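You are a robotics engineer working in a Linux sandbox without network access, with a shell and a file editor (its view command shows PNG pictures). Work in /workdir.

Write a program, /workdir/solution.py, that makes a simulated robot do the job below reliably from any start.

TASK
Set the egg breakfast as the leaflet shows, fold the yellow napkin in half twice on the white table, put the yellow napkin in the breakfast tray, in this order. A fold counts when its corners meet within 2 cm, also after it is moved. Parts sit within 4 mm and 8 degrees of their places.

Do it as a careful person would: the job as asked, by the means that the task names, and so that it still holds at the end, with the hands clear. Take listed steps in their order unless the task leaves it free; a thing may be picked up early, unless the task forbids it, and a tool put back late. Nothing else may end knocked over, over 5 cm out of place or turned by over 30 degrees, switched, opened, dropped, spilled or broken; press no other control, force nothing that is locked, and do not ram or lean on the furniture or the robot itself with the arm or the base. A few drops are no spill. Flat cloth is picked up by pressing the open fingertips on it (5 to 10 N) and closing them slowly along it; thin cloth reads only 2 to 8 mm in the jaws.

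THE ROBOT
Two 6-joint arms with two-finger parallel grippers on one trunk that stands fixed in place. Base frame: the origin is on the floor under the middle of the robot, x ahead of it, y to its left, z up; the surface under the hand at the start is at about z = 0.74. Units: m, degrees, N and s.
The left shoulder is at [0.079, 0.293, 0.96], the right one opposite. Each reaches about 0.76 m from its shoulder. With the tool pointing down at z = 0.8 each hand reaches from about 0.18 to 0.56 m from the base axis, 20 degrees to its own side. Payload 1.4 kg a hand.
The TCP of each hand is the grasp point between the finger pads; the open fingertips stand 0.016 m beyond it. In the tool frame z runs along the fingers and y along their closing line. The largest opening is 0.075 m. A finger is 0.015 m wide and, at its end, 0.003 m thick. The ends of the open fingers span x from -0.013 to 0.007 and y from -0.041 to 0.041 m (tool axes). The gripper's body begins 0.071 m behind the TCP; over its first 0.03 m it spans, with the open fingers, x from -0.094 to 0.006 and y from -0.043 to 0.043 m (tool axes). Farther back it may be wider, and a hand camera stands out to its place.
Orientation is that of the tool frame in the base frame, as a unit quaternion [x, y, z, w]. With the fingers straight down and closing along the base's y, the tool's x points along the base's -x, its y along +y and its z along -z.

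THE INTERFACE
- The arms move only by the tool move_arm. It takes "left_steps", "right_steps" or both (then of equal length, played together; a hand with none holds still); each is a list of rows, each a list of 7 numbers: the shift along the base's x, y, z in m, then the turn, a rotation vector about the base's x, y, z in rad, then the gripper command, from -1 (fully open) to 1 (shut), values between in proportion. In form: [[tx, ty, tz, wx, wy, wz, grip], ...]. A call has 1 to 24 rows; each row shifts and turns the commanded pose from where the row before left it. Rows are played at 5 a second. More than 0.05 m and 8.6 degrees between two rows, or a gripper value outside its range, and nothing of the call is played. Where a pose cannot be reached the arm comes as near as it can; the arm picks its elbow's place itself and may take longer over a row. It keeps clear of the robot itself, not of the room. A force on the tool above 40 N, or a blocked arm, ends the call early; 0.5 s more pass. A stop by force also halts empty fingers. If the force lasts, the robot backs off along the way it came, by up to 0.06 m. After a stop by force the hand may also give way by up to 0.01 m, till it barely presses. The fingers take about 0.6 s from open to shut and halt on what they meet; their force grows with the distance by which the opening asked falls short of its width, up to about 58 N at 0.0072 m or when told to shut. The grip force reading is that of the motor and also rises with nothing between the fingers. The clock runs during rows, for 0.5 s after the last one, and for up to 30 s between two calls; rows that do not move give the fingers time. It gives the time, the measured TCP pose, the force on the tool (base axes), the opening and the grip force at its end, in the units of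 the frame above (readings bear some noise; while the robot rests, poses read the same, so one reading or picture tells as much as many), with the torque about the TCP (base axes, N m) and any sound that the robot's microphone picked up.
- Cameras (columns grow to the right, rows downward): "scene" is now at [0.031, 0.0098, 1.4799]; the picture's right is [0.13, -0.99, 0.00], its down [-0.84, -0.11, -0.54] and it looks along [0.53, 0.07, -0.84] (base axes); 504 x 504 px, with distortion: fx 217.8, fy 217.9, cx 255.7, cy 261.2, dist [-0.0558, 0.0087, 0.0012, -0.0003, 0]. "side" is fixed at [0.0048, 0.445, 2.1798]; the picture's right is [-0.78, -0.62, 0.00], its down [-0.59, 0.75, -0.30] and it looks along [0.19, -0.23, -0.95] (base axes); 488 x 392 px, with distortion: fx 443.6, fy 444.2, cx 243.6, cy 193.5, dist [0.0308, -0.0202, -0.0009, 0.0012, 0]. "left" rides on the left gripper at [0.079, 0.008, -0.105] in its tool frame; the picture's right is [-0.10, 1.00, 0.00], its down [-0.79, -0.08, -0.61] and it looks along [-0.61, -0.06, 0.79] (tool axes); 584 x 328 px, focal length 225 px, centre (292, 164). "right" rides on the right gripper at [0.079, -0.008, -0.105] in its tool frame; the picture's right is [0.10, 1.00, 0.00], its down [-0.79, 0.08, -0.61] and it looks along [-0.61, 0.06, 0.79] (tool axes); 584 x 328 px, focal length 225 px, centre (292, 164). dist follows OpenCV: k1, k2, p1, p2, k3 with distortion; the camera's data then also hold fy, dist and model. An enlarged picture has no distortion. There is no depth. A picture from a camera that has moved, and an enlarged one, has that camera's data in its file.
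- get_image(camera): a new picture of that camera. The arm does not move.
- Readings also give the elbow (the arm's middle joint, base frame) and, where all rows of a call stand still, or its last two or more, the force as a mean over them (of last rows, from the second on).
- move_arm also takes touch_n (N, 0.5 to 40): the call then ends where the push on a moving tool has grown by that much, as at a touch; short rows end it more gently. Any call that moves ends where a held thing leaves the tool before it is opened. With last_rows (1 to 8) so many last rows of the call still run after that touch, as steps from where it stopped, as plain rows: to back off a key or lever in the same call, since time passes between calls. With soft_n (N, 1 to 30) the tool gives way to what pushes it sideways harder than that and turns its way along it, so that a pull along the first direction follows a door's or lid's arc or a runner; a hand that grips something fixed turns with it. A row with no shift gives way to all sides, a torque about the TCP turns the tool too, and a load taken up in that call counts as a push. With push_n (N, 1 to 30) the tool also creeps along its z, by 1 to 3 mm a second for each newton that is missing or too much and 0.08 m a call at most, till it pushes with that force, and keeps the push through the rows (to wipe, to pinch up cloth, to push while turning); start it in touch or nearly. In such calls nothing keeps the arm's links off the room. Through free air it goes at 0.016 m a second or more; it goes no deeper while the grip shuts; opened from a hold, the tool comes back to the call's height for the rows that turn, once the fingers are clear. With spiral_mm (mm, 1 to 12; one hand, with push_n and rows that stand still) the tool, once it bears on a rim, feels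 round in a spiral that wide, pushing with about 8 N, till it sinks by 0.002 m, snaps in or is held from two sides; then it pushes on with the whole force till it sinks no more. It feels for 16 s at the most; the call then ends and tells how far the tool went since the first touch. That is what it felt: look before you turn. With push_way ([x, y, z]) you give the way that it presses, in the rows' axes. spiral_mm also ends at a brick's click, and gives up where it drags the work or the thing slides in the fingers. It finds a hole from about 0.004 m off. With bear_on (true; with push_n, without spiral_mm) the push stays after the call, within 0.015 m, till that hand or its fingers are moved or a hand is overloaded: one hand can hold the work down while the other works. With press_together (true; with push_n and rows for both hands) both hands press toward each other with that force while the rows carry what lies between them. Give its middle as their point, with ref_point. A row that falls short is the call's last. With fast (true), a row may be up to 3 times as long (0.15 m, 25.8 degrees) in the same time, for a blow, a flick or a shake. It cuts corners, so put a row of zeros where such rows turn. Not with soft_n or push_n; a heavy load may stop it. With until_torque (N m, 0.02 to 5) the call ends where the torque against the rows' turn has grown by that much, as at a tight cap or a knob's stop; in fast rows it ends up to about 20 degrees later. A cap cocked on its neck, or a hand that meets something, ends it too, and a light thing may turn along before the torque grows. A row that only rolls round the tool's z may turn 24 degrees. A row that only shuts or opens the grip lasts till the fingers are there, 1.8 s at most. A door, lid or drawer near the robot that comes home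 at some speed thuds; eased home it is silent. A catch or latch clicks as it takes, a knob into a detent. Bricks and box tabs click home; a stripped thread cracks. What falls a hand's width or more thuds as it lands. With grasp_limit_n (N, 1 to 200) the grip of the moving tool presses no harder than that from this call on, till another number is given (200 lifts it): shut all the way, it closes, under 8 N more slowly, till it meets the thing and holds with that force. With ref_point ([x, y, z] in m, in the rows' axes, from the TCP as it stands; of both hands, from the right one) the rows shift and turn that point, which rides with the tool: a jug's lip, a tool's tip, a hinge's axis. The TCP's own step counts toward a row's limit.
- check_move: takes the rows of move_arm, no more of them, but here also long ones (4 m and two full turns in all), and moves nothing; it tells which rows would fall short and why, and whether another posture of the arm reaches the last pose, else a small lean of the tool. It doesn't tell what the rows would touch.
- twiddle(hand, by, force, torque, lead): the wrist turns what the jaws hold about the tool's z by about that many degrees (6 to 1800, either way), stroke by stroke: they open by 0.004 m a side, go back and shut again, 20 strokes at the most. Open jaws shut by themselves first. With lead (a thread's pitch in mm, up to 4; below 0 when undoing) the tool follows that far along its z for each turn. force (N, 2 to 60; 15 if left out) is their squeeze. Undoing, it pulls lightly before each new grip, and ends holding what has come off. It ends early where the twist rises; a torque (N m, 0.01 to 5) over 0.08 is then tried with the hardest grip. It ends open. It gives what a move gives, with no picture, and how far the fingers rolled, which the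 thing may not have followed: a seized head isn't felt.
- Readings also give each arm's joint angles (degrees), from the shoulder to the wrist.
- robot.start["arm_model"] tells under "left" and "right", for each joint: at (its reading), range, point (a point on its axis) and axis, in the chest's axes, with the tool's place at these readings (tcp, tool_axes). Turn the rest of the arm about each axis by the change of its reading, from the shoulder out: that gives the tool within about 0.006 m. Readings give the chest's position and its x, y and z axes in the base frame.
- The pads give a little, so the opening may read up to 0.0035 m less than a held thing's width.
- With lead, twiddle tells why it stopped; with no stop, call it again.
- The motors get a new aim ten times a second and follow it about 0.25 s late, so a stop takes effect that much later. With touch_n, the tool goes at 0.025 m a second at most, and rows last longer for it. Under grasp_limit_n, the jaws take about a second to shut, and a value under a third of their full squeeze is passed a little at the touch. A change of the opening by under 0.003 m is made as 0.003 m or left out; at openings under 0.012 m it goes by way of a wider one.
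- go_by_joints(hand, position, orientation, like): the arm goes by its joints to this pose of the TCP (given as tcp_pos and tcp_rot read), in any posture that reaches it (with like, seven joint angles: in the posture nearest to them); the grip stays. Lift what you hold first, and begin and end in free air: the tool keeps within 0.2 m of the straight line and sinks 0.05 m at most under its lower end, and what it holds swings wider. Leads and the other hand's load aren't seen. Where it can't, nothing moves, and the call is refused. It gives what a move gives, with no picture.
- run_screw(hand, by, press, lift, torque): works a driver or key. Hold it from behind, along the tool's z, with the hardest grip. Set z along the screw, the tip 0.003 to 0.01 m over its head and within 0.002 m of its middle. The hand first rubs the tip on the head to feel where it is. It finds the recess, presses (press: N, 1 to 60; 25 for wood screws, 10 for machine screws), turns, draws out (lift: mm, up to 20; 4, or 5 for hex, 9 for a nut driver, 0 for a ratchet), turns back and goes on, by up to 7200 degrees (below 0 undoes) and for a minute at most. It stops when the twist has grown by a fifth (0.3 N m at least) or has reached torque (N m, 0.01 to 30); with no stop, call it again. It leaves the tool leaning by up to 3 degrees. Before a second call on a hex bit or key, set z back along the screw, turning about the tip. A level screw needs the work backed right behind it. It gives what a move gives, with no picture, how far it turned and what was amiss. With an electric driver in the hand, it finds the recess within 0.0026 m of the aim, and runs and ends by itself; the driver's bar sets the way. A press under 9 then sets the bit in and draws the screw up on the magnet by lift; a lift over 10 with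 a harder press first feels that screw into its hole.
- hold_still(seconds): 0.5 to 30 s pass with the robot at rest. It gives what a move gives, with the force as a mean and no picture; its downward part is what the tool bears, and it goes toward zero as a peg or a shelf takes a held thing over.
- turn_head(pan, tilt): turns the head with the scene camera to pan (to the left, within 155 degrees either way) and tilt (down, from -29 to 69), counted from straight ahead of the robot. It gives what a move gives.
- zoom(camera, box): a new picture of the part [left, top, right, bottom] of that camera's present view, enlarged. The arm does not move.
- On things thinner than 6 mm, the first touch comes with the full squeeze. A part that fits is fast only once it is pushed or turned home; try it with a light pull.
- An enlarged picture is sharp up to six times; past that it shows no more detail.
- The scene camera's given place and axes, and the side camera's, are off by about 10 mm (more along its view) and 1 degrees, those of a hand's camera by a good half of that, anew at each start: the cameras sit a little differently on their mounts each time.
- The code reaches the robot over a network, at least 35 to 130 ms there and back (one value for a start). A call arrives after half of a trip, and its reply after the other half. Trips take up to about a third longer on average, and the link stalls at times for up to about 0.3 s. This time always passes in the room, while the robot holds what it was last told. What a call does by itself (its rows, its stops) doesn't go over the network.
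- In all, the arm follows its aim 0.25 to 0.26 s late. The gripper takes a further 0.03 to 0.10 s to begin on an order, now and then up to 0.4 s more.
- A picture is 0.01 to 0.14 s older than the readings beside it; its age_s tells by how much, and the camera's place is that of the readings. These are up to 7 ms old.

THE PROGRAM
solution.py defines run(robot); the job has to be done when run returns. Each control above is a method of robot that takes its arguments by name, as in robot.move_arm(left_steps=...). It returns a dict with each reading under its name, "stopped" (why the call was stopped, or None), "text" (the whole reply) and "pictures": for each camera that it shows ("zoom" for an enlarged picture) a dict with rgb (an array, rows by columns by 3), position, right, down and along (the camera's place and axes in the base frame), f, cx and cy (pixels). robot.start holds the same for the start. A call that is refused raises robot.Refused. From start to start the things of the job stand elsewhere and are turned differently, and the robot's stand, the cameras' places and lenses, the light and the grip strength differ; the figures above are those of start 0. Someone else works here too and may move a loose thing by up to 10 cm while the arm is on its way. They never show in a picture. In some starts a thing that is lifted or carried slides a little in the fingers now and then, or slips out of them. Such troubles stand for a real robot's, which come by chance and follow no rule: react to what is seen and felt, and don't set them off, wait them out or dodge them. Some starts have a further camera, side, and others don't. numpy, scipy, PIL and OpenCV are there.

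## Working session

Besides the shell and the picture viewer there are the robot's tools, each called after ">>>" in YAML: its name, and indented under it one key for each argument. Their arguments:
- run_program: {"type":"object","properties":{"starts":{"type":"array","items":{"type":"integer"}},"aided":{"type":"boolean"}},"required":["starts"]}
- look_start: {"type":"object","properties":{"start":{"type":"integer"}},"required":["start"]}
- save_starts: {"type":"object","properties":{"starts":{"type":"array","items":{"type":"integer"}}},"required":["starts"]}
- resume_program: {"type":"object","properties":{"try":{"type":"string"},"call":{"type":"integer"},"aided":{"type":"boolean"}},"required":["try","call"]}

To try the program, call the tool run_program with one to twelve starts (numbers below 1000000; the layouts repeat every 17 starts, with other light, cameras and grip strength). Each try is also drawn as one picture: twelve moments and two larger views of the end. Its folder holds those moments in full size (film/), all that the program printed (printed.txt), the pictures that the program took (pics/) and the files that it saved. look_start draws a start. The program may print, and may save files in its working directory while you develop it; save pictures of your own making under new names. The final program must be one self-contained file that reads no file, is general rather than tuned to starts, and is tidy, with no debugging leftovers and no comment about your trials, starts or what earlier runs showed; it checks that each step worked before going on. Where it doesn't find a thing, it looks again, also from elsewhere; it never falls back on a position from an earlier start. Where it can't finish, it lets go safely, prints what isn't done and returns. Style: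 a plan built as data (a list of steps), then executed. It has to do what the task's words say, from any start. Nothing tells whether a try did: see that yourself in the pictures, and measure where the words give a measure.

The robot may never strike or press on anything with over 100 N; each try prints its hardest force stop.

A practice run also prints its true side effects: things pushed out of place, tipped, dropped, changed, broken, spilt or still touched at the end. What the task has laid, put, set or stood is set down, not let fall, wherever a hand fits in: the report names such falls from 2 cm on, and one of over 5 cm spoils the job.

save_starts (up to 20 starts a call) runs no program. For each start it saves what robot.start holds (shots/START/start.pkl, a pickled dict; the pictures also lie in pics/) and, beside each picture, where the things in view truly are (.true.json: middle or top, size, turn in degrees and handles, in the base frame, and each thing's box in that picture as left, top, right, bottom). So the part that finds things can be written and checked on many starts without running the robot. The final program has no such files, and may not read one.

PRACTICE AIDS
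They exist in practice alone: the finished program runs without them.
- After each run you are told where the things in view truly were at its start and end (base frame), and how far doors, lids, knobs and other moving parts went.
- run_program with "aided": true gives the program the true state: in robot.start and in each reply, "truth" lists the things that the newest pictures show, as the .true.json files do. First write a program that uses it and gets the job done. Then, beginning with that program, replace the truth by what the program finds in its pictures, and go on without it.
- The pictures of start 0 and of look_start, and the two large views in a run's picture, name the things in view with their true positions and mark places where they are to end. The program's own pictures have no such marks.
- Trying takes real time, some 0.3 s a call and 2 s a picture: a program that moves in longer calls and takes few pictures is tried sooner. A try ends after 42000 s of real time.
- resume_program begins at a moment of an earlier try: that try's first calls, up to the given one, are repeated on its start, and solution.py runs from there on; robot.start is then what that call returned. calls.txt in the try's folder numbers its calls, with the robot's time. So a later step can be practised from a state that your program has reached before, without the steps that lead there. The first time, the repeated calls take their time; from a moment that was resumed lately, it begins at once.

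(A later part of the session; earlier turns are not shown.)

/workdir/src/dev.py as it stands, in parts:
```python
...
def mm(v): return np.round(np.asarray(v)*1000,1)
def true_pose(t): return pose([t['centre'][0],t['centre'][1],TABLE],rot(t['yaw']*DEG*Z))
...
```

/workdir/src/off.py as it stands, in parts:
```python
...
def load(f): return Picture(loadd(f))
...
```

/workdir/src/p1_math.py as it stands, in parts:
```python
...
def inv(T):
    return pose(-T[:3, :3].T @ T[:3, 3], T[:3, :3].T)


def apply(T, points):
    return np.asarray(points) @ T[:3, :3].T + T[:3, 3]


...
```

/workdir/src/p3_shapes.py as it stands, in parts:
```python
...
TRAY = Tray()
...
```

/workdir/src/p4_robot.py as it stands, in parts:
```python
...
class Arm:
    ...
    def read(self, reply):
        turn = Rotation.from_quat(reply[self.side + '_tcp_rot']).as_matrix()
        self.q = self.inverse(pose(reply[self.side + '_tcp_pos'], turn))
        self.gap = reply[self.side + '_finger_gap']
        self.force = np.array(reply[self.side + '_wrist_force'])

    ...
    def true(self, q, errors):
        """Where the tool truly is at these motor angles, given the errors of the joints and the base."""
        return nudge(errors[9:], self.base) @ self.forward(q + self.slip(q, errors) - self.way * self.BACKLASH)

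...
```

View /workdir/tmp/m.png

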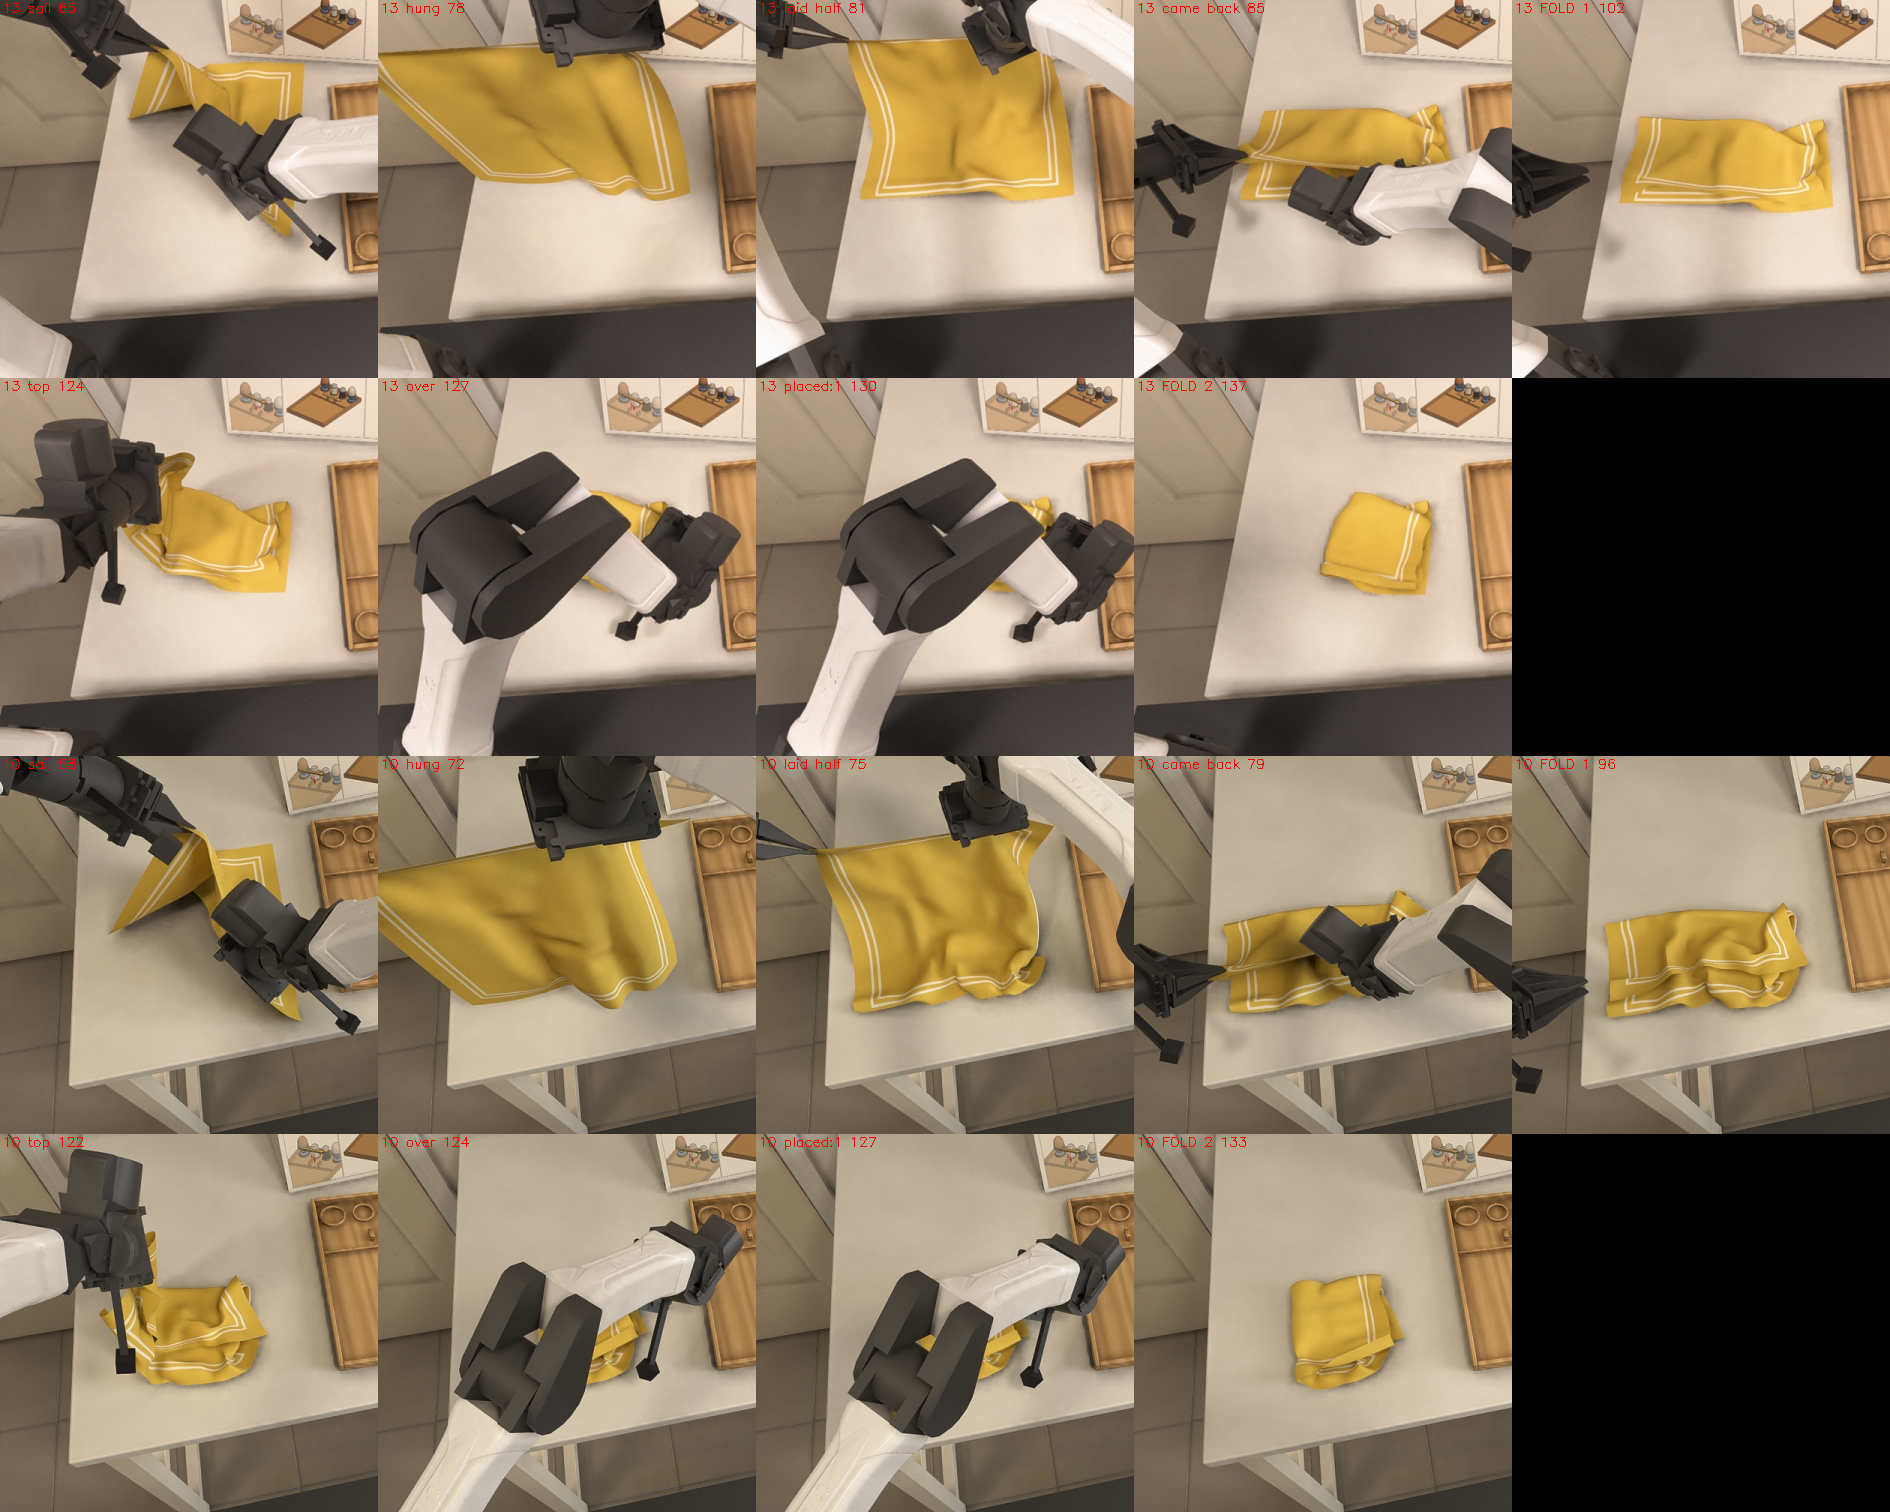

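```bash
cd /workdir; for s in 1 3 4 5 6 9 10 13 14 16 0 2; do echo "== $s"; grep -E "variant|holds|  (hung|laid half|came back|placed|L gone|top|over|FOLD 2|at edge) \[|\] by |fold over" runs/021_start$s/log.txt | cut -d']' -f2- | cut -c1-170; done 2>/dev/null
```

```text
== 1
 variant [0.17 0.13 0.25] 0.05 45 12 130
     at edge [[658, 152, 0], [689, 509, 0], [330, 540, -3], [300, 183, 0]]  0.746
 L holds [-20.6  13.4  10.3]
 R holds (tool) [ 40.6 -24.   -9.8]
 holds [(12.6, 23.5), (42.8, 22.0)]
     hung [[398, 159, 28], [413, 499, 38], [374, 477, 375], [398, 153, 335]]  1.115
     laid half [[414, 161, 14], [382, 484, 1], [572, 472, 183], [593, 153, 154]]  0.93
     came back [[423, 165, 17], [361, 488, 0], [415, 489, 38], [467, 161, 65]] 03:[-44, 4, -48] 12:[-54, -1, -38] 0.805
 by [array([17. ,  4.5]), array([49. ,  4.5]), array([-40. ,  -1.6]), array([-40. ,  12.9])]
     placed [[392, 183, 27], [346, 501, 1], [379, 495, 15], [430, 168, 39]] 03:[-38, 15, -12] 12:[-33, 6, -14] 0.779
     L gone [[375, 179, 24], [346, 503, 0], [370, 490, 4], [394, 164, 22]] 03:[-19, 15, 2] 12:[-24, 13, -4] 0.782
     at edge [[383, 218, 23], [343, 541, -6], [368, 529, 2], [401, 203, 20]] 03:[-18, 15, 3] 12:[-25, 12, -8] 0.782
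== 3
 variant [0.15 0.11 0.27] 0.04 40 12 120
     at edge [[678, 126, 0], [687, 483, -1], [328, 493, -4], [318, 136, 0]]  0.747
 L holds [-19.1  24.7   9.2]
 R holds (tool) [ 31.5 -18.7 -13.6]
 holds [(25.0, 20.7), (32.3, 22.0)]
     hung [[382, 109, 42], [393, 428, 38], [362, 432, 382], [397, 105, 360]]  1.122
     laid half [[371, 105, 0], [377, 427, 8], [559, 429, 189], [586, 100, 176]]  0.929
     came back [[377, 92, 0], [381, 430, 8], [398, 438, 47], [415, 94, 41]] 03:[-38, -2, -41] 12:[-17, -8, -39] 0.795
 by [array([12., -2.]), array([ 6., -2.]), array([-16. ,  -9.5]), array([-38.6,   1.8])]
     placed [[383, 81, 0], [383, 431, 5], [383, 430, 21], [377, 95, 26]] 03:[6, -14, -26] 12:[0, 1, -16] 0.789
     L gone [[383, 81, 0], [383, 432, 3], [377, 427, 17], [363, 95, 10]] 03:[20, -14, -10] 12:[6, 5, -14] 0.79
     at edge [[371, 139, 0], [380, 490, -1], [375, 486, 18], [360, 155, 10]] 03:[11, -16, -10] 12:[5, 4, -19] 0.783
 fold over: along 53.0 bite 21.6 yaw -2
     top [[371, 144, 0], [374, 321, 174], [364, 315, 165], [366, 159, 11]] 03:[5, -15, -11] 12:[10, 6, 9] 0.914
     over [[375, 129, 0], [372, 174, 51], [363, 173, 39], [368, 141, 11]] 03:[7, -12, -11] 12:[9, 1, 12] 01:[3, -45, -51] 32:[5, -32, -28] 0.814
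 by [  4.  -37.6]
     placed [[384, 99, 0], [382, 147, 30], [378, 131, 29], [374, 109, 18]] 03:[10, -10, -18] 12:[4, 16, 1] 01:[2, -48, -30] 32:[-4, -22, -11] 0.818
     FOLD 2 [[382, 98, 0], [381, 144, 30], [374, 133, 30], [370, 107, 14]] 03:[12, -9, -14] 12:[7, 11, 0] 01:[1, -46, -30] 32:[-4, -26, -16] 0.811
     at edge [[347, 302, 0], [347, 346, 34], [343, 333, 31], [337, 312, 16]] 03:[10, -10, -16] 12:[4, 13, 3] 01:[0, -44, -34] 32:[-6, -21, -15] 0.777
== 4
 variant [0.17 0.13 0.25] 0.04 40 0 130
     at edge [[677, 124, 0], [689, 481, 0], [330, 492, -4], [318, 135, 0]]  0.748
 L holds [-16.5  18.2   7.1]
 R holds (tool) [ 32.3 -15.6  -9.8]
 holds [(18.3, 17.6), (30.0, 22.0)]
     hung [[357, 100, 46], [397, 428, 43], [362, 428, 386], [387, 98, 345]]  1.126
     laid half [[358, 102, 0], [416, 411, 0], [561, 428, 192], [577, 96, 150]]  0.932
     came back [[347, 93, 0], [429, 407, 0], [433, 427, 45], [396, 81, 39]] 03:[-49, 12, -39] 12:[-4, -20, -45] 0.802
 by [array([ 51. , -11.5]), array([ -7. , -11.5]), array([ -2.8, -21.2]), array([-40. ,  12.2])]
     placed [[309, 101, 10], [443, 396, 0], [436, 411, 20], [356, 87, 11]] 03:[-47, 14, -1] 12:[7, -15, -20] 0.795
     L gone [[309, 104, 18], [441, 397, 0], [427, 412, 9], [343, 94, 12]] 03:[-34, 10, 6] 12:[14, -15, -9] 0.796
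     at edge [[310, 189, 0], [428, 484, -18], [419, 502, 3], [354, 180, 10]] 03:[-44, 9, -10] 12:[9, -18, -21] 0.796
== 5
 variant [0.16 0.08 0.28] 0.04 40 12 130
     at edge [[663, 56, 0], [692, 413, 0], [333, 442, -4], [304, 85, 0]]  0.747
 L holds [-16.5  16.    6.3]
 R holds (tool) [39.3 17.9  4.6]
 holds [(14.9, 18.3), (37.5, 22.0)]
     hung [[401, 81, 19], [394, 405, 36], [367, 387, 381], [412, 71, 364]]  1.121
     laid half [[386, 54, 0], [392, 382, 0], [561, 385, 191], [606, 63, 165]]  0.931
     came back [[388, 55, 0], [392, 383, 0], [412, 391, 42], [437, 46, 28]] 03:[-49, 9, -28] 12:[-20, -8, -42] 0.79
 by [array([27.,  0.]), array([22.,  0.]), array([-19.2,  -8.9]), array([-40. ,   9.3])]
     placed [[352, 58, 0], [391, 382, 0], [396, 385, 19], [394, 49, 5]] 03:[-42, 9, -5] 12:[-5, -3, -19] 0.788
     L gone [[344, 61, 0], [392, 383, 0], [387, 385, 7], [389, 53, 4]] 03:[-45, 8, -4] 12:[5, -2, -7] 0.787
     at edge [[347, 120, 0], [391, 436, -19], [385, 446, 7], [393, 113, 6]] 03:[-46, 7, -6] 12:[6, -10, -26] 0.787
 fold over: along 51.8 bite 13.4 yaw -5
     top [[345, 130, 0], [397, 286, 160], [375, 260, 167], [394, 118, 7]] 03:[-49, 12, -7] 12:[22, 26, -7] 0.931
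     over [[345, 130, 0], [385, 148, 35], [362, 127, 35], [391, 116, 12]] 03:[-46, 14, -12] 12:[23, 21, 0] 01:[-40, -18, -35] 32:[29, -11, -23] 0.799
 by [ -5.2 -10.7]
     placed [[344, 122, 0], [384, 134, 12], [362, 109, 12], [388, 108, 9]] 03:[-44, 14, -9] 12:[22, 25, 0] 01:[-40, -12, -12] 32:[26, -1, -3] 0.776
     FOLD 2 [[343, 125, 0], [383, 132, 15], [359, 110, 8], [386, 110, 6]] 03:[-43, 15, -6] 12:[24, 22, 7] 01:[-40, -7, -15] 32:[27, 0, -2] 0.775
     at edge [[319, 282, 0], [359, 292, 15], [335, 269, 9], [363, 268, 6]] 03:[-44, 14, -6] 12:[24, 23, 6] 01:[-40, -10, -15] 32:[28, -1, -3] 0.771
== 6
 variant [0.15 0.11 0.27] 0.06 42 0 120
     at edge [[683, 21, 0], [695, 379, 0], [336, 391, -4], [323, 33, 0]]  0.746
 L holds [-10.9  23.1   0. ]
 R holds (tool) [ 50.4  -6.1 -10.3]
 holds [(22.2, 11.9), (46.9, 22.0)]
     hung [[382, 33, 36], [414, 354, 62], [363, 322, 383], [388, -8, 345]]  1.125
     laid half [[380, 31, 0], [427, 354, 0], [555, 316, 188], [575, -10, 148]]  0.928
     came back [[375, 25, 0], [415, 369, 0], [439, 345, 39], [417, 15, 40]] 03:[-42, 10, -40] 12:[-24, 24, -39] 0.788
 by [array([59., 26.]), array([15., 26.]), array([-23.4,  24. ]), array([-40. ,  10.8])]
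     placed [[371, 24, 0], [412, 375, 0], [423, 367, 17], [384, 36, 22]] 03:[-13, -12, -22] 12:[-11, 8, -17] 0.775
     L gone [[376, 25, 0], [412, 373, 0], [423, 375, 0], [363, 53, 6]] 03:[13, -28, -6] 12:[-11, -2, 0] 0.772
     at edge [[380, 55, 0], [411, 392, -23], [424, 396, -26], [366, 82, 6]] 03:[14, -27, -6] 12:[-13, -4, 3] 0.772
== 9
 variant [0.17 0.13 0.25] 0.06 42 12 120
     at edge [[676, 38, 0], [725, 392, 0], [368, 442, -3], [319, 86, 0]]  0.747
== 10
 variant [0.16 0.08 0.28] 0.06 42 0 130
     at edge [[681, -41, 0], [706, 316, 0], [347, 341, -4], [322, -16, 0]]  0.747
 L holds [-18.9  20.2  11.5]
 R holds (tool) [ 55.5 -11.   -8.8]
 holds [(20.2, 21.8), (52.9, 22.0)]
     hung [[406, -36, 40], [395, 268, 40], [370, 287, 385], [395, -70, 359]]  1.125
     laid half [[431, -24, 19], [416, 271, 0], [570, 285, 193], [565, -70, 163]]  0.933
     came back [[431, -29, 10], [417, 273, 0], [439, 297, 47], [477, -58, 49]] 03:[-46, 29, -39] 12:[-22, -24, -47] 0.795
 by [array([51. ,  5.5]), array([60. ,  5.5]), array([-20.2, -26.1]), array([-40.,  31.])]
     placed [[417, -6, 24], [417, 275, 0], [426, 274, 22], [426, -33, 12]] 03:[-9, 27, 12] 12:[-9, 1, -22] 0.778
     L gone [[412, -16, 14], [410, 277, 0], [417, 276, 8], [421, -33, 4]] 03:[-9, 17, 10] 12:[-7, 1, -8] 0.779
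     at edge [[432, 25, 20], [410, 335, -4], [416, 338, 9], [450, 10, 1]] 03:[-18, 15, 19] 12:[-6, -3, -13] 0.78
 fold over: along 52.7 bite 13.6 yaw 4
     top [[432, 25, 18], [451, 215, 146], [445, 138, 154], [447, 12, 2]] 03:[-15, 13, 16] 12:[6, 77, -8] 0.91
     over [[433, 28, 21], [442, 28, 42], [443, 20, 24], [447, 5, 8]] 03:[-14, 23, 13] 12:[-1, 8, 18] 01:[-9, 0, -21] 32:[4, -15, -16] 0.792
 by [-2.2 -4.7]
     placed [[434, 22, 8], [441, 21, 29], [441, 15, 13], [442, 3, 3]] 03:[-8, 19, 5] 12:[0, 6, 16] 01:[-7, 1, -21] 32:[1, -12, -10] 0.778
     FOLD 2 [[432, 28, 10], [433, 29, 34], [439, 21, 7], [439, 9, 3]] 03:[-7, 19, 7] 12:[-6, 8, 27] 01:[-1, -1, -24] 32:[0, -12, -4] 0.777
     at edge [[357, 178, 11], [351, 177, 34], [365, 170, 6], [365, 159, 3]] 03:[-8, 19, 8] 12:[-14, 7, 28] 01:[6, 1, -23] 32:[0, -11, -3] 0.778
== 13
 variant [0.15 0.11 0.27] 0.045 47 12 130
     at edge [[652, 46, 0], [703, 401, 0], [345, 442, -3], [301, 93, 0]]  0.755
 L holds [-18.4  21.1   9.3]
 R holds (tool) [42.5  0.6 -6.4]
 holds [(19.2, 22.1), (36.9, 22.0)]
     hung [[355, 54, 41], [404, 387, 38], [372, 387, 379], [390, 54, 345]]  1.12
     laid half [[371, 48, 0], [406, 399, 0], [569, 390, 186], [587, 53, 177]]  0.927
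     came back [[372, 42, 0], [404, 394, 0], [435, 396, 46], [408, 50, 36]] 03:[-36, -8, -36] 12:[-31, -2, -46] 0.786
 by [array([41. ,  5.5]), array([6. , 5.5]), array([-30.3,  -3. ]), array([-36. ,  -7.7])]
     placed [[351, 40, 0], [399, 391, 0], [403, 391, 17], [376, 45, 16]] 03:[-25, -5, -16] 12:[-4, 0, -17] 0.783
     L gone [[349, 44, 0], [399, 392, 0], [395, 391, 2], [364, 54, 1]] 03:[-15, -10, -1] 12:[4, 1, -2] 0.782
     at edge [[343, 97, 0], [400, 443, -8], [396, 444, -3], [364, 108, 1]] 03:[-21, -11, -1] 12:[4, -1, -5] 0.776
 fold over: along 56.5 bite 16.3 yaw -8
     top [[340, 102, 0], [396, 300, 166], [373, 264, 159], [364, 110, 1]] 03:[-24, -8, -1] 12:[23, 36, 7] 0.917
     over [[340, 97, 0], [350, 124, 38], [355, 119, 26], [365, 100, 1]] 03:[-25, -3, -1] 12:[-5, 5, 12] 01:[-10, -27, -38] 32:[10, -19, -25] 0.788
 by [  0.3 -20.5]
     placed [[345, 83, 0], [354, 95, 19], [361, 94, 6], [368, 87, 1]] 03:[-23, -4, -1] 12:[-7, 1, 13] 01:[-9, -12, -19] 32:[7, -7, -5] 0.785
     FOLD 2 [[335, 93, 0], [349, 105, 17], [351, 105, 1], [359, 95, 1]] 03:[-24, -2, -1] 12:[-2, 0, 16] 01:[-14, -12, -17] 32:[8, -10, 0] 0.782
     at edge [[321, 275, 0], [336, 288, 16], [337, 287, 1], [347, 276, 1]] 03:[-26, -1, -1] 12:[-1, 1, 15] 01:[-15, -13, -16] 32:[10, -11, 0] 0.776
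== 14
 variant [0.17 0.13 0.25] 0.045 47 0 120
     at edge [[658, 112, 0], [679, 461, 0], [322, 489, -4], [299, 131, 0]]  0.755
== 16
 variant [0.16 0.08 0.28] 0.045 47 12 120
     at edge [[681, -54, 0], [719, 303, 0], [362, 341, -3], [323, -16, 0]]  0.747
 L holds [-17.7  20.3  12.2]
 R holds (tool) [ 37.3 -27.1  -7.7]
 holds [(19.9, 21.6), (41.2, 22.0)]
     hung [[400, -39, 31], [406, 290, 42], [376, 284, 382], [395, -61, 362]]  1.122
     laid half [[372, -49, 0], [414, 291, 0], [572, 285, 186], [575, -63, 171]]  0.929
     came back [[366, -53, 0], [416, 290, 0], [442, 289, 44], [417, -59, 45]] 03:[-51, 6, -45] 12:[-26, 1, -44] 0.793
 by [array([49.,  3.]), array([8., 3.]), array([-24.6,  -1.1]), array([-40. ,   7.1])]
     placed [[354, -57, 5], [417, 285, 0], [418, 288, 18], [375, -54, 16]] 03:[-21, -3, -11] 12:[-1, -3, -18] 0.779
     L gone [[351, -54, 0], [418, 286, 0], [413, 291, 3], [358, -44, 1]] 03:[-7, -10, -1] 12:[5, -5, -3] 0.778
     at edge [[356, 14, 0], [419, 340, -23], [409, 356, -15], [368, 24, 1]] 03:[-12, -10, -1] 12:[10, -16, -8] 0.778
 fold over: along 46.8 bite 24.5 yaw -12
     top [[354, 25, 0], [422, 212, 155], [399, 205, 172], [368, 32, 1]] 03:[-14, -7, -1] 12:[23, 7, -17] 0.937
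     over [[353, 23, 0], [364, 69, 52], [355, 60, 51], [368, 27, 1]] 03:[-15, -4, -1] 12:[9, 9, 1] 01:[-11, -46, -52] 32:[13, -33, -50] 0.803
 by [  3.5 -25.4]
     placed [[362, -9, 0], [369, 42, 37], [361, 11, 29], [375, -4, 2]] 03:[-13, -5, -2] 12:[8, 31, 8] 01:[-7, -51, -37] 32:[14, -15, -27] 0.784
     FOLD 2 [[353, 1, 0], [360, 24, 31], [352, 11, 22], [367, 3, 2]] 03:[-14, -2, -2] 12:[8, 13, 9] 01:[-7, -23, -31] 32:[15, -8, -20] 0.782
     at edge [[320, 179, 0], [323, 201, 28], [318, 187, 22], [334, 181, 2]] 03:[-14, -2, -2] 12:[5, 14, 6] 01:[-3, -22, -28] 32:[16, -6, -20] 0.779
== 0
 variant [0.15 0.11 0.27] 0.05 45 0 130
     at edge [[651, 154, 0], [684, 510, 0], [332, 508, 0], [328, 177, 0]]  0.755
     at edge [[622, 173, 0], [687, 524, 0], [338, 532, -28], [299, 226, 0]]  0.753
 L holds [-11.9  -4.2  -8.9]
== 2
 variant [0.16 0.08 0.28] 0.05 45 0 120
     at edge [[658, 0, 0], [714, 263, 0], [389, 381, -1], [371, 51, 0]]  0.762
 L holds [-18.3  12.6   8. ]
 R holds (tool) [ 35.6 -14.2  -1.6]
 holds [(10.8, 22.3), (31.4, 22.0)]
     hung [[427, 73, 56], [383, 243, 83], [366, 334, 380], [396, 9, 343]]  1.12
     laid half [[403, 34, 3], [455, 214, 19], [563, 335, 185], [587, 5, 157]]  0.925
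     came back [[400, 40, 19], [462, 221, 23], [448, 330, 41], [452, -11, 33]] 03:[-52, 51, -14] 12:[14, -109, -18] 0.786
 by [array([60. , -9.7]), array([38. , -9.7]), array([ 15.5, -40. ]), array([-40.,  40.])]
     placed [[380, 37, 8], [453, 210, 9], [470, 294, 16], [412, 23, 10]] 03:[-32, 14, -2] 12:[-17, -84, -7] 0.778
     L gone [[377, 38, 5], [454, 209, 10], [466, 305, 2], [408, 17, 13]] 03:[-31, 21, -8] 12:[-12, -96, 8] 0.777
```

```bash
cd /workdir; python3 tmp/lab.py 021 0.95 4 "side grip:1+L,over+L,placed:1+L,FOLD 2" 13 16 3 5
```

```text
(no output)
```

View /workdir/tmp/m.png

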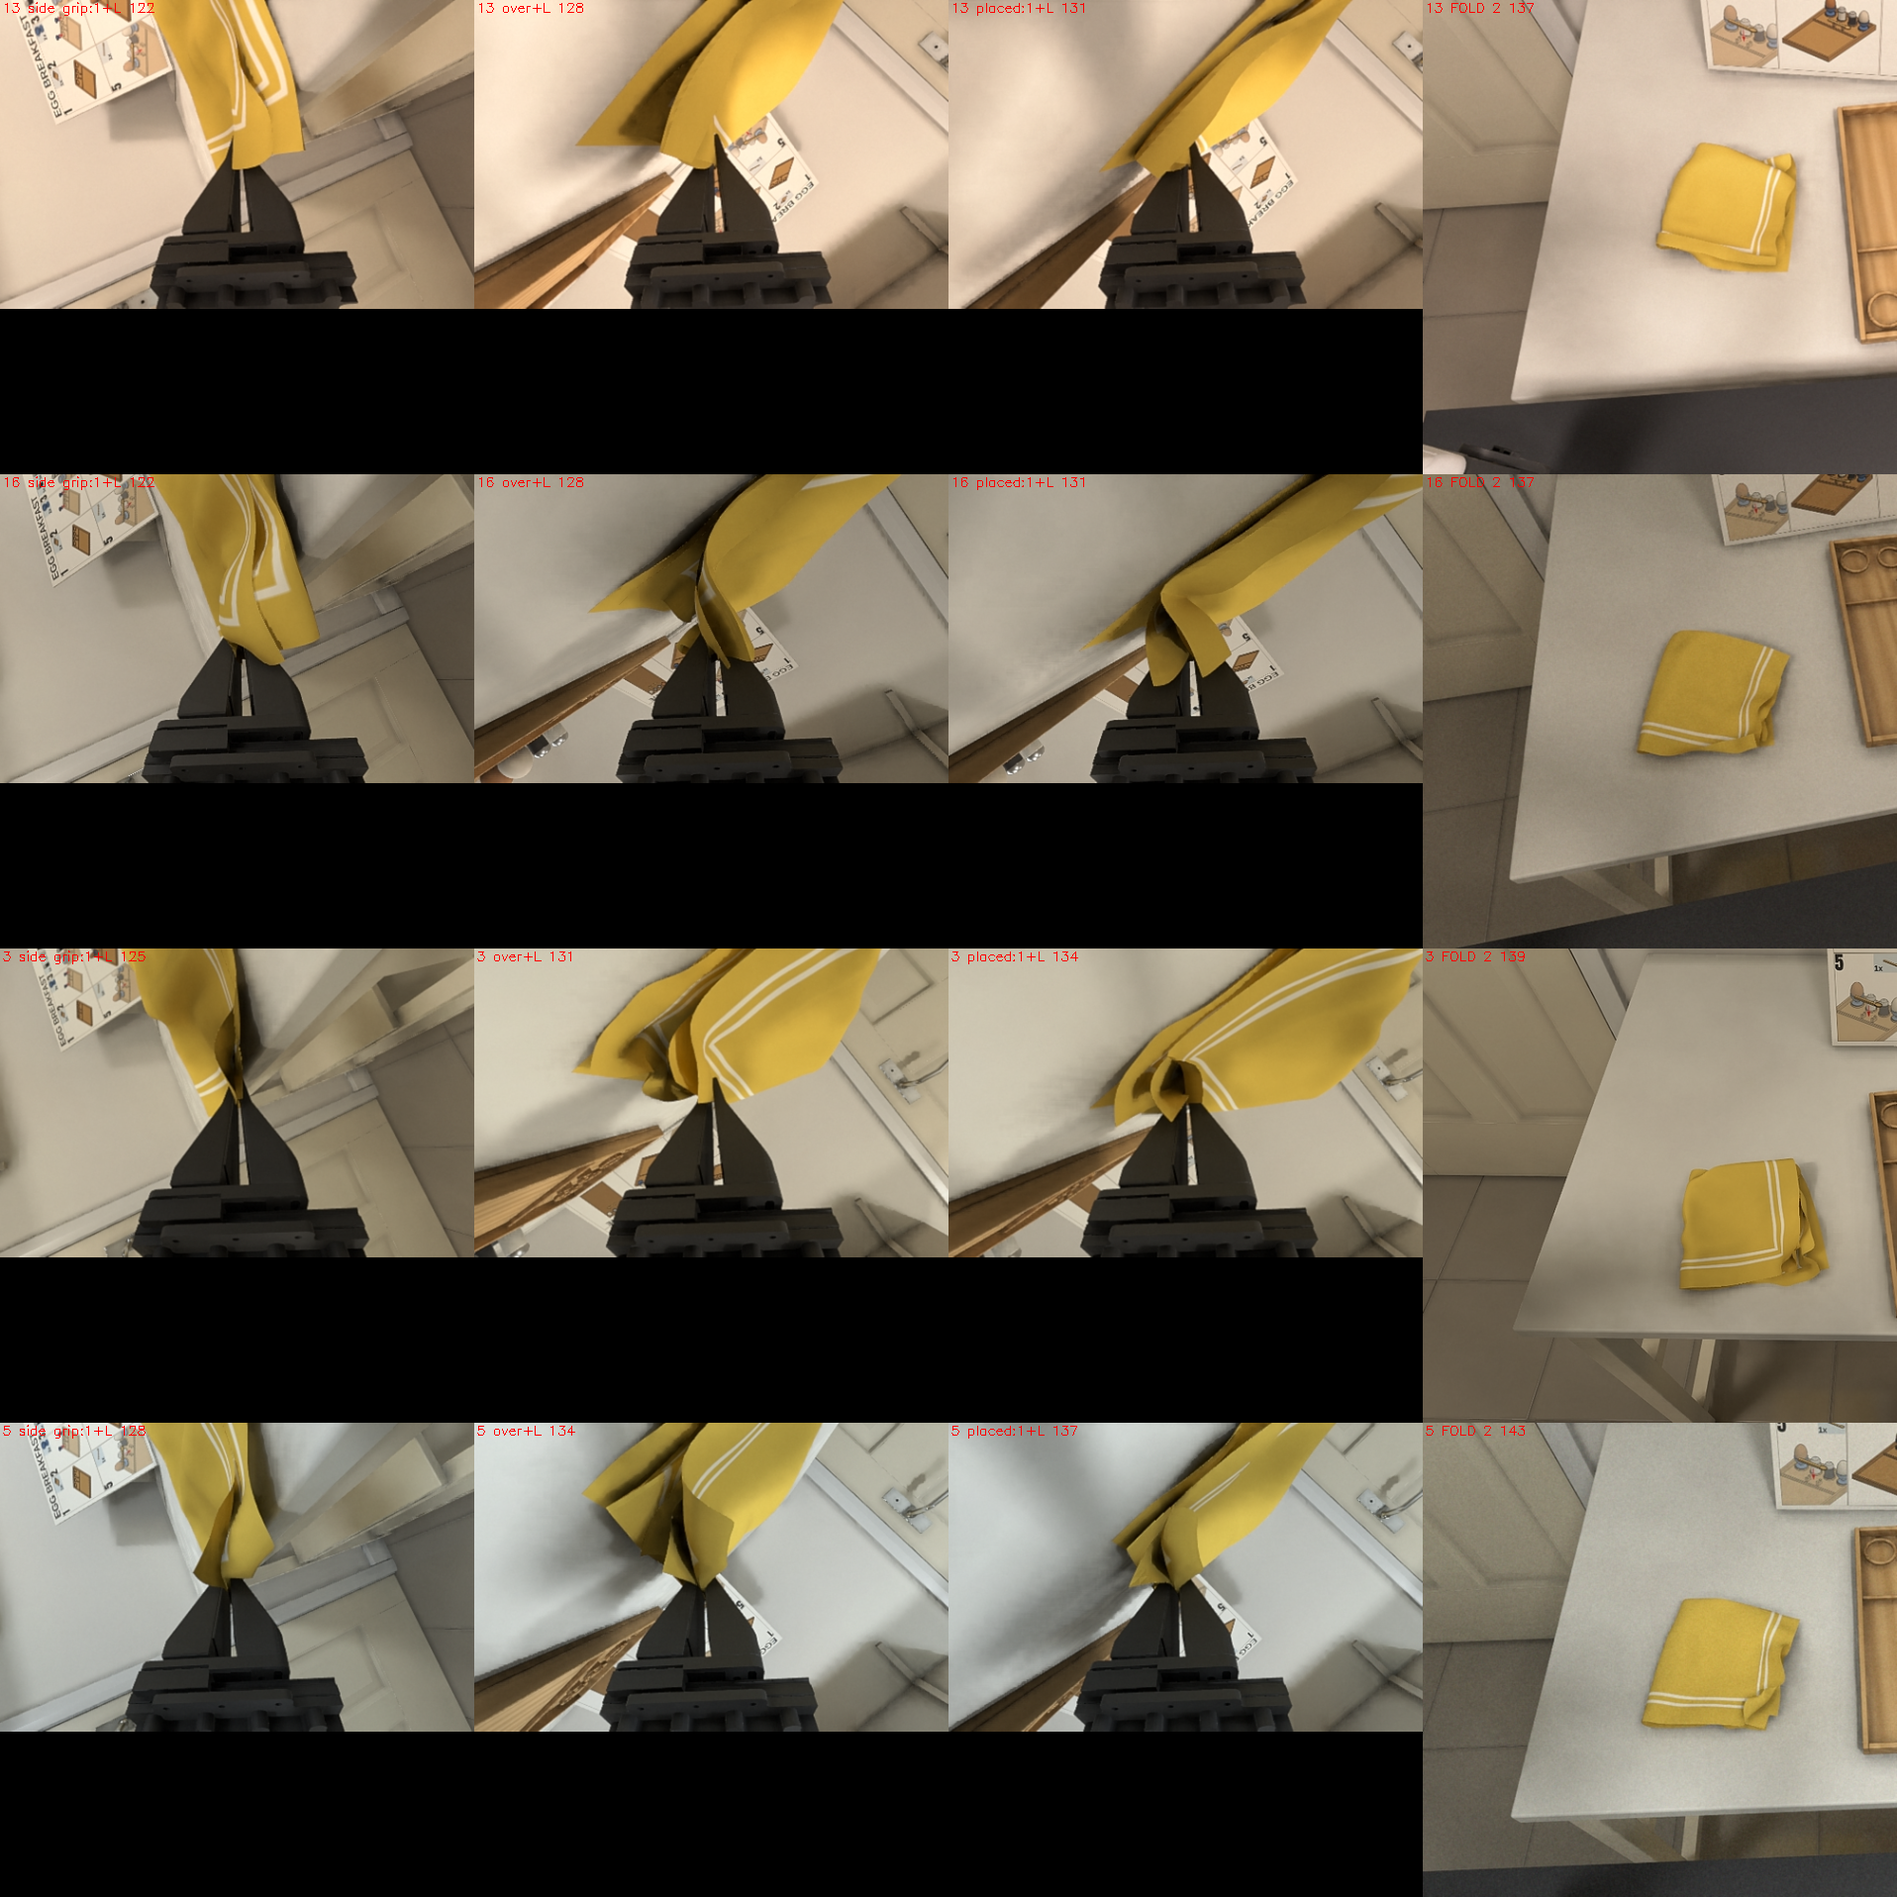

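```bash
cd /workdir; cat > tmp/geo.py <<'E'
exec(open('src/off.py').read()); exec(open('src/dev.py').read())
for i in range(17):
    tr=json.load(open(f'shots/{i}/pics/000_scene.true.json')); tr=tr if isinstance(tr,list) else tr['things']; g=lambda n:[t for t in tr if t['name']==n]
    top=g('white table')[0]['top']; xe,yl=top[0]-.34,top[1]+.7; K=np.array(g('yellow napkin')[0]['own_corners']); T=true_pose(g('breakfast tray')[0]); lf=g('leaflet')
    P=K[0]+np.linspace(0,1,60)[:,None]*(K[3]-K[0]); d=(np.abs(apply(inv(T),P)[:,:2])-TRAY.HALF).max(1)
    s=''
    if lf: Lf=true_pose(lf[0]); s=mm(apply(Lf,[[-.21,-.0965,0],[.21,-.0965,0]])[:,:2]-[0,yl]).astype(int).tolist()
    print(i,mm([xe,yl]).astype(int),'K',mm(K[:,:2]-[0,yl]).astype(int).tolist(),'tray',mm(T[:2,3]-[0,yl]).astype(int),round(g('breakfast tray')[0]['yaw']),'gap',mm(d.min()),'at',d.argmin(),'n<0',(d<0).sum(),'leaflet',s)
E
python3 tmp/geo.py; cat src/p3_shapes.py | sed -n 1,75p
```

```text
0 [256 510] K [[619, -394], [619, -41], [259, -44], [259, -394]] tray [ 460 -530] -96 gap -0.7 at 51 n<0 3 leaflet 
1 [256 510] K [[623, -367], [624, -14], [264, -17], [263, -366]] tray [ 444 -538] -95 gap 35.6 at 59 n<0 0 leaflet 
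2 [306 360] K [[693, -409], [696, -55], [336, -56], [333, -405]] tray [ 522 -515] -84 gap -27.5 at 7 n<0 45 leaflet 
3 [306 460] K [[669, -351], [657, 3], [298, -13], [309, -362]] tray [ 502 -543] -82 gap 46.9 at 0 n<0 0 leaflet 
4 [206 460] K [[607, -356], [567, -4], [210, -48], [249, -396]] tray [ 393 -523] -92 gap 1.9 at 59 n<0 0 leaflet 
5 [256 410] K [[612, -394], [632, -41], [273, -24], [252, -372]] tray [ 479 -525] -90 gap 11.0 at 0 n<0 0 leaflet 
6 [256 360] K [[633, -349], [608, 3], [250, -26], [274, -374]] tray [ 467 -522] -89 gap 31.3 at 59 n<0 0 leaflet 
7 [256 410] K [[630, -372], [651, -19], [292, -2], [271, -350]] tray [ 455 -529] -85 gap 21.2 at 0 n<0 0 leaflet 
8 [256 510] K [[667, -353], [651, 1], [292, -19], [307, -368]] tray [ 491 -538] -93 gap 40.1 at 59 n<0 0 leaflet 
9 [306 410] K [[695, -381], [720, -28], [361, -7], [336, -355]] tray [ 526 -533] -92 gap 37.8 at 0 n<0 0 leaflet 
10 [306 310] K [[702, -363], [703, -10], [343, -12], [342, -362]] tray [ 525 -527] -93 gap 35.2 at 59 n<0 0 leaflet 
11 [206 460] K [[582, -366], [562, -13], [203, -38], [223, -386]] tray [ 406 -517] -89 gap 14.2 at 59 n<0 0 leaflet 
12 [256 410] K [[632, -366], [607, -13], [249, -42], [273, -391]] tray [ 461 -523] -94 gap 2.0 at 55 n<0 0 leaflet 
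13 [206 410] K [[600, -387], [601, -34], [240, -37], [240, -386]] tray [ 410 -518] 92 gap 5.0 at 3 n<0 0 leaflet [[675, -198], [609, -613]]
14 [256 460] K [[650, -387], [651, -34], [290, -37], [290, -386]] tray [ 477 -531] 92 gap 17.9 at 0 n<0 0 leaflet 
15 [206 410] K [[581, -370], [593, -17], [234, -8], [221, -357]] tray [ 404 -547] -93 gap 60.2 at 59 n<0 0 leaflet 
16 [256 310] K [[623, -399], [678, -50], [321, 2], [267, -343]] tray [ 495 -552] -92 gap 37.4 at 0 n<0 0 leaflet 

# ---------------------------------------------------------------- the shapes of the things

def facing(edges, eye, up=Z):
    """Turns edges of a face round if the camera sees that face from behind."""
    return edges if (eye - edges[0, :3]) @ up > 0 else backwards(edges)


def rectangle(x0, x1, y0, y1, z, step):
    corners = np.array([[x0, y0, z], [x1, y0, z], [x1, y1, z], [x0, y1, z]])
    return [segment(a, b, max(2, int(norm(b - a) / step))) for a, b in zip(corners, np.roll(corners, -1, 0))]


class Tray:
    """The breakfast tray: y runs towards its row of rings, and z from its underside."""
    HALF, HEIGHT, FLOOR, WALL = np.array([120, 172]) * MM, 22 * MM, 6 * MM, 8 * MM
    RING_Y, RING_TOP, RING_WALL, ROUND = 133.8 * MM, 12 * MM, 4 * MM, 2 * MM
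    RINGS = [(-84 * MM, 19.7 * MM), (-27 * MM, 16.7 * MM), (27 * MM, 16.7 * MM), (84 * MM, 19.7 * MM)]
    REST_X, REST_Y, REST_SEAT, REST_TOP = 22 * MM, 80 * MM, 14 * MM, 19 * MM
    DIVIDER, DIVIDER_TOP = (50 * MM, 56 * MM), 14 * MM
    BED = np.array([0, -57, 6]) * MM

    def distances(self, points):
        """How far points lie from the tray's walls, and over its floor."""
        out = (np.abs(points[:, :2]) - self.HALF).max(1)
        wall = np.hypot(np.maximum(np.abs(out + self.WALL / 2) - self.WALL / 2, 0), np.maximum(points[:, 2] - self.HEIGHT, 0))
        return wall, np.where(out < 0, points[:, 2] - np.where(points[:, 1] > self.DIVIDER[0], self.DIVIDER_TOP, self.FLOOR), 1)

    def edges(self, eye, f):
        (w, l), outline = self.HALF, []
        for side in rectangle(-w, w, -l, l, 0, 6 * MM):
            out = unit(np.cross(side[0, 3:], Z))
            beyond = (eye - side[0, :3]) @ out
            if beyond < 0:
                grazed = unit((eye[2] - self.HEIGHT) * out - beyond * Z)
                side[:, :3] += self.HEIGHT * Z + self.ROUND * (grazed - out - Z)
            outline.append(side[1:-1])
        tops = []
        for x, radius in self.RINGS:
            centre = np.array([x, self.RING_Y, self.RING_TOP])
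            tops += [circle(centre, radius + self.RING_WALL, 40), backwards(circle(centre, radius, 36))]
        tops = np.vstack(tops)
        rays = eye - tops[:, :3]
        at_rim = tops[:, :3] + rays * (self.HEIGHT - self.RING_TOP) / rays[:, 2:]
        in_sight = (np.abs(at_rim[:, :2]) < self.HALF - self.WALL - MM).all(1)
        resolved = f * self.RING_WALL * rays[:, 2] / (rays ** 2).sum(1) > 2.2
        return [(np.vstack(outline), wood_edge), (tops[in_sight & resolved], lit_edge)]


class Turned:
    """A body of revolution about z, given by the radii and heights (mm) of its profile from the foot up."""

    def __init__(self, profile, detector, lines=(), smooth=False):
        self.r, self.h = np.array(profile, float).T * MM
        self.radius, self.height, self.detector, self.lines = self.r.max(), self.h[-1], detector, lines
        lengths = np.r_[0, np.cumsum(np.hypot(np.diff(self.r), np.diff(self.h)))]
        s = np.linspace(0, lengths[-1], 1 + int(lengths[-1] / (1.5 * MM)))
        r, h = np.interp(s, lengths, self.r), np.interp(s, lengths, self.h)
        self.side = np.c_[r[1:] + r[:-1], h[1:] + h[:-1]] / 2, unit(np.c_[np.diff(h), -np.diff(r)])
        self.rims = [] if smooth else [circle(h * Z, r, 60) for r, h in zip(self.r, self.h) if r > 0.45 * self.radius]
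        self.surface = np.vstack([circle(h * Z, r, 16)[:, :3] for r, h in zip(r[::3], h[::3])] +
                                 [circle(self.height * Z, self.r[-1], 16)[:, :3]])

    def distance(self, points):
        """Roughly how far the points lie outside the body."""
        z = points[..., 2]
        out = np.hypot(points[..., 0], points[..., 1]) - np.interp(z, self.h, self.r)
        over = np.maximum(-z, z - self.height)
        return np.where((out > 0) & (over > 0), np.hypot(out, over), np.maximum(out, over))

    def clear(self, edges, eye, steps):
        rays = unit(edges[:, :3] - eye)
        return self.distance(edges[:, None, :3] + steps[:, None] * rays[:, None]).min(1) > -0.12 * MM

    def outline(self, eye):
```

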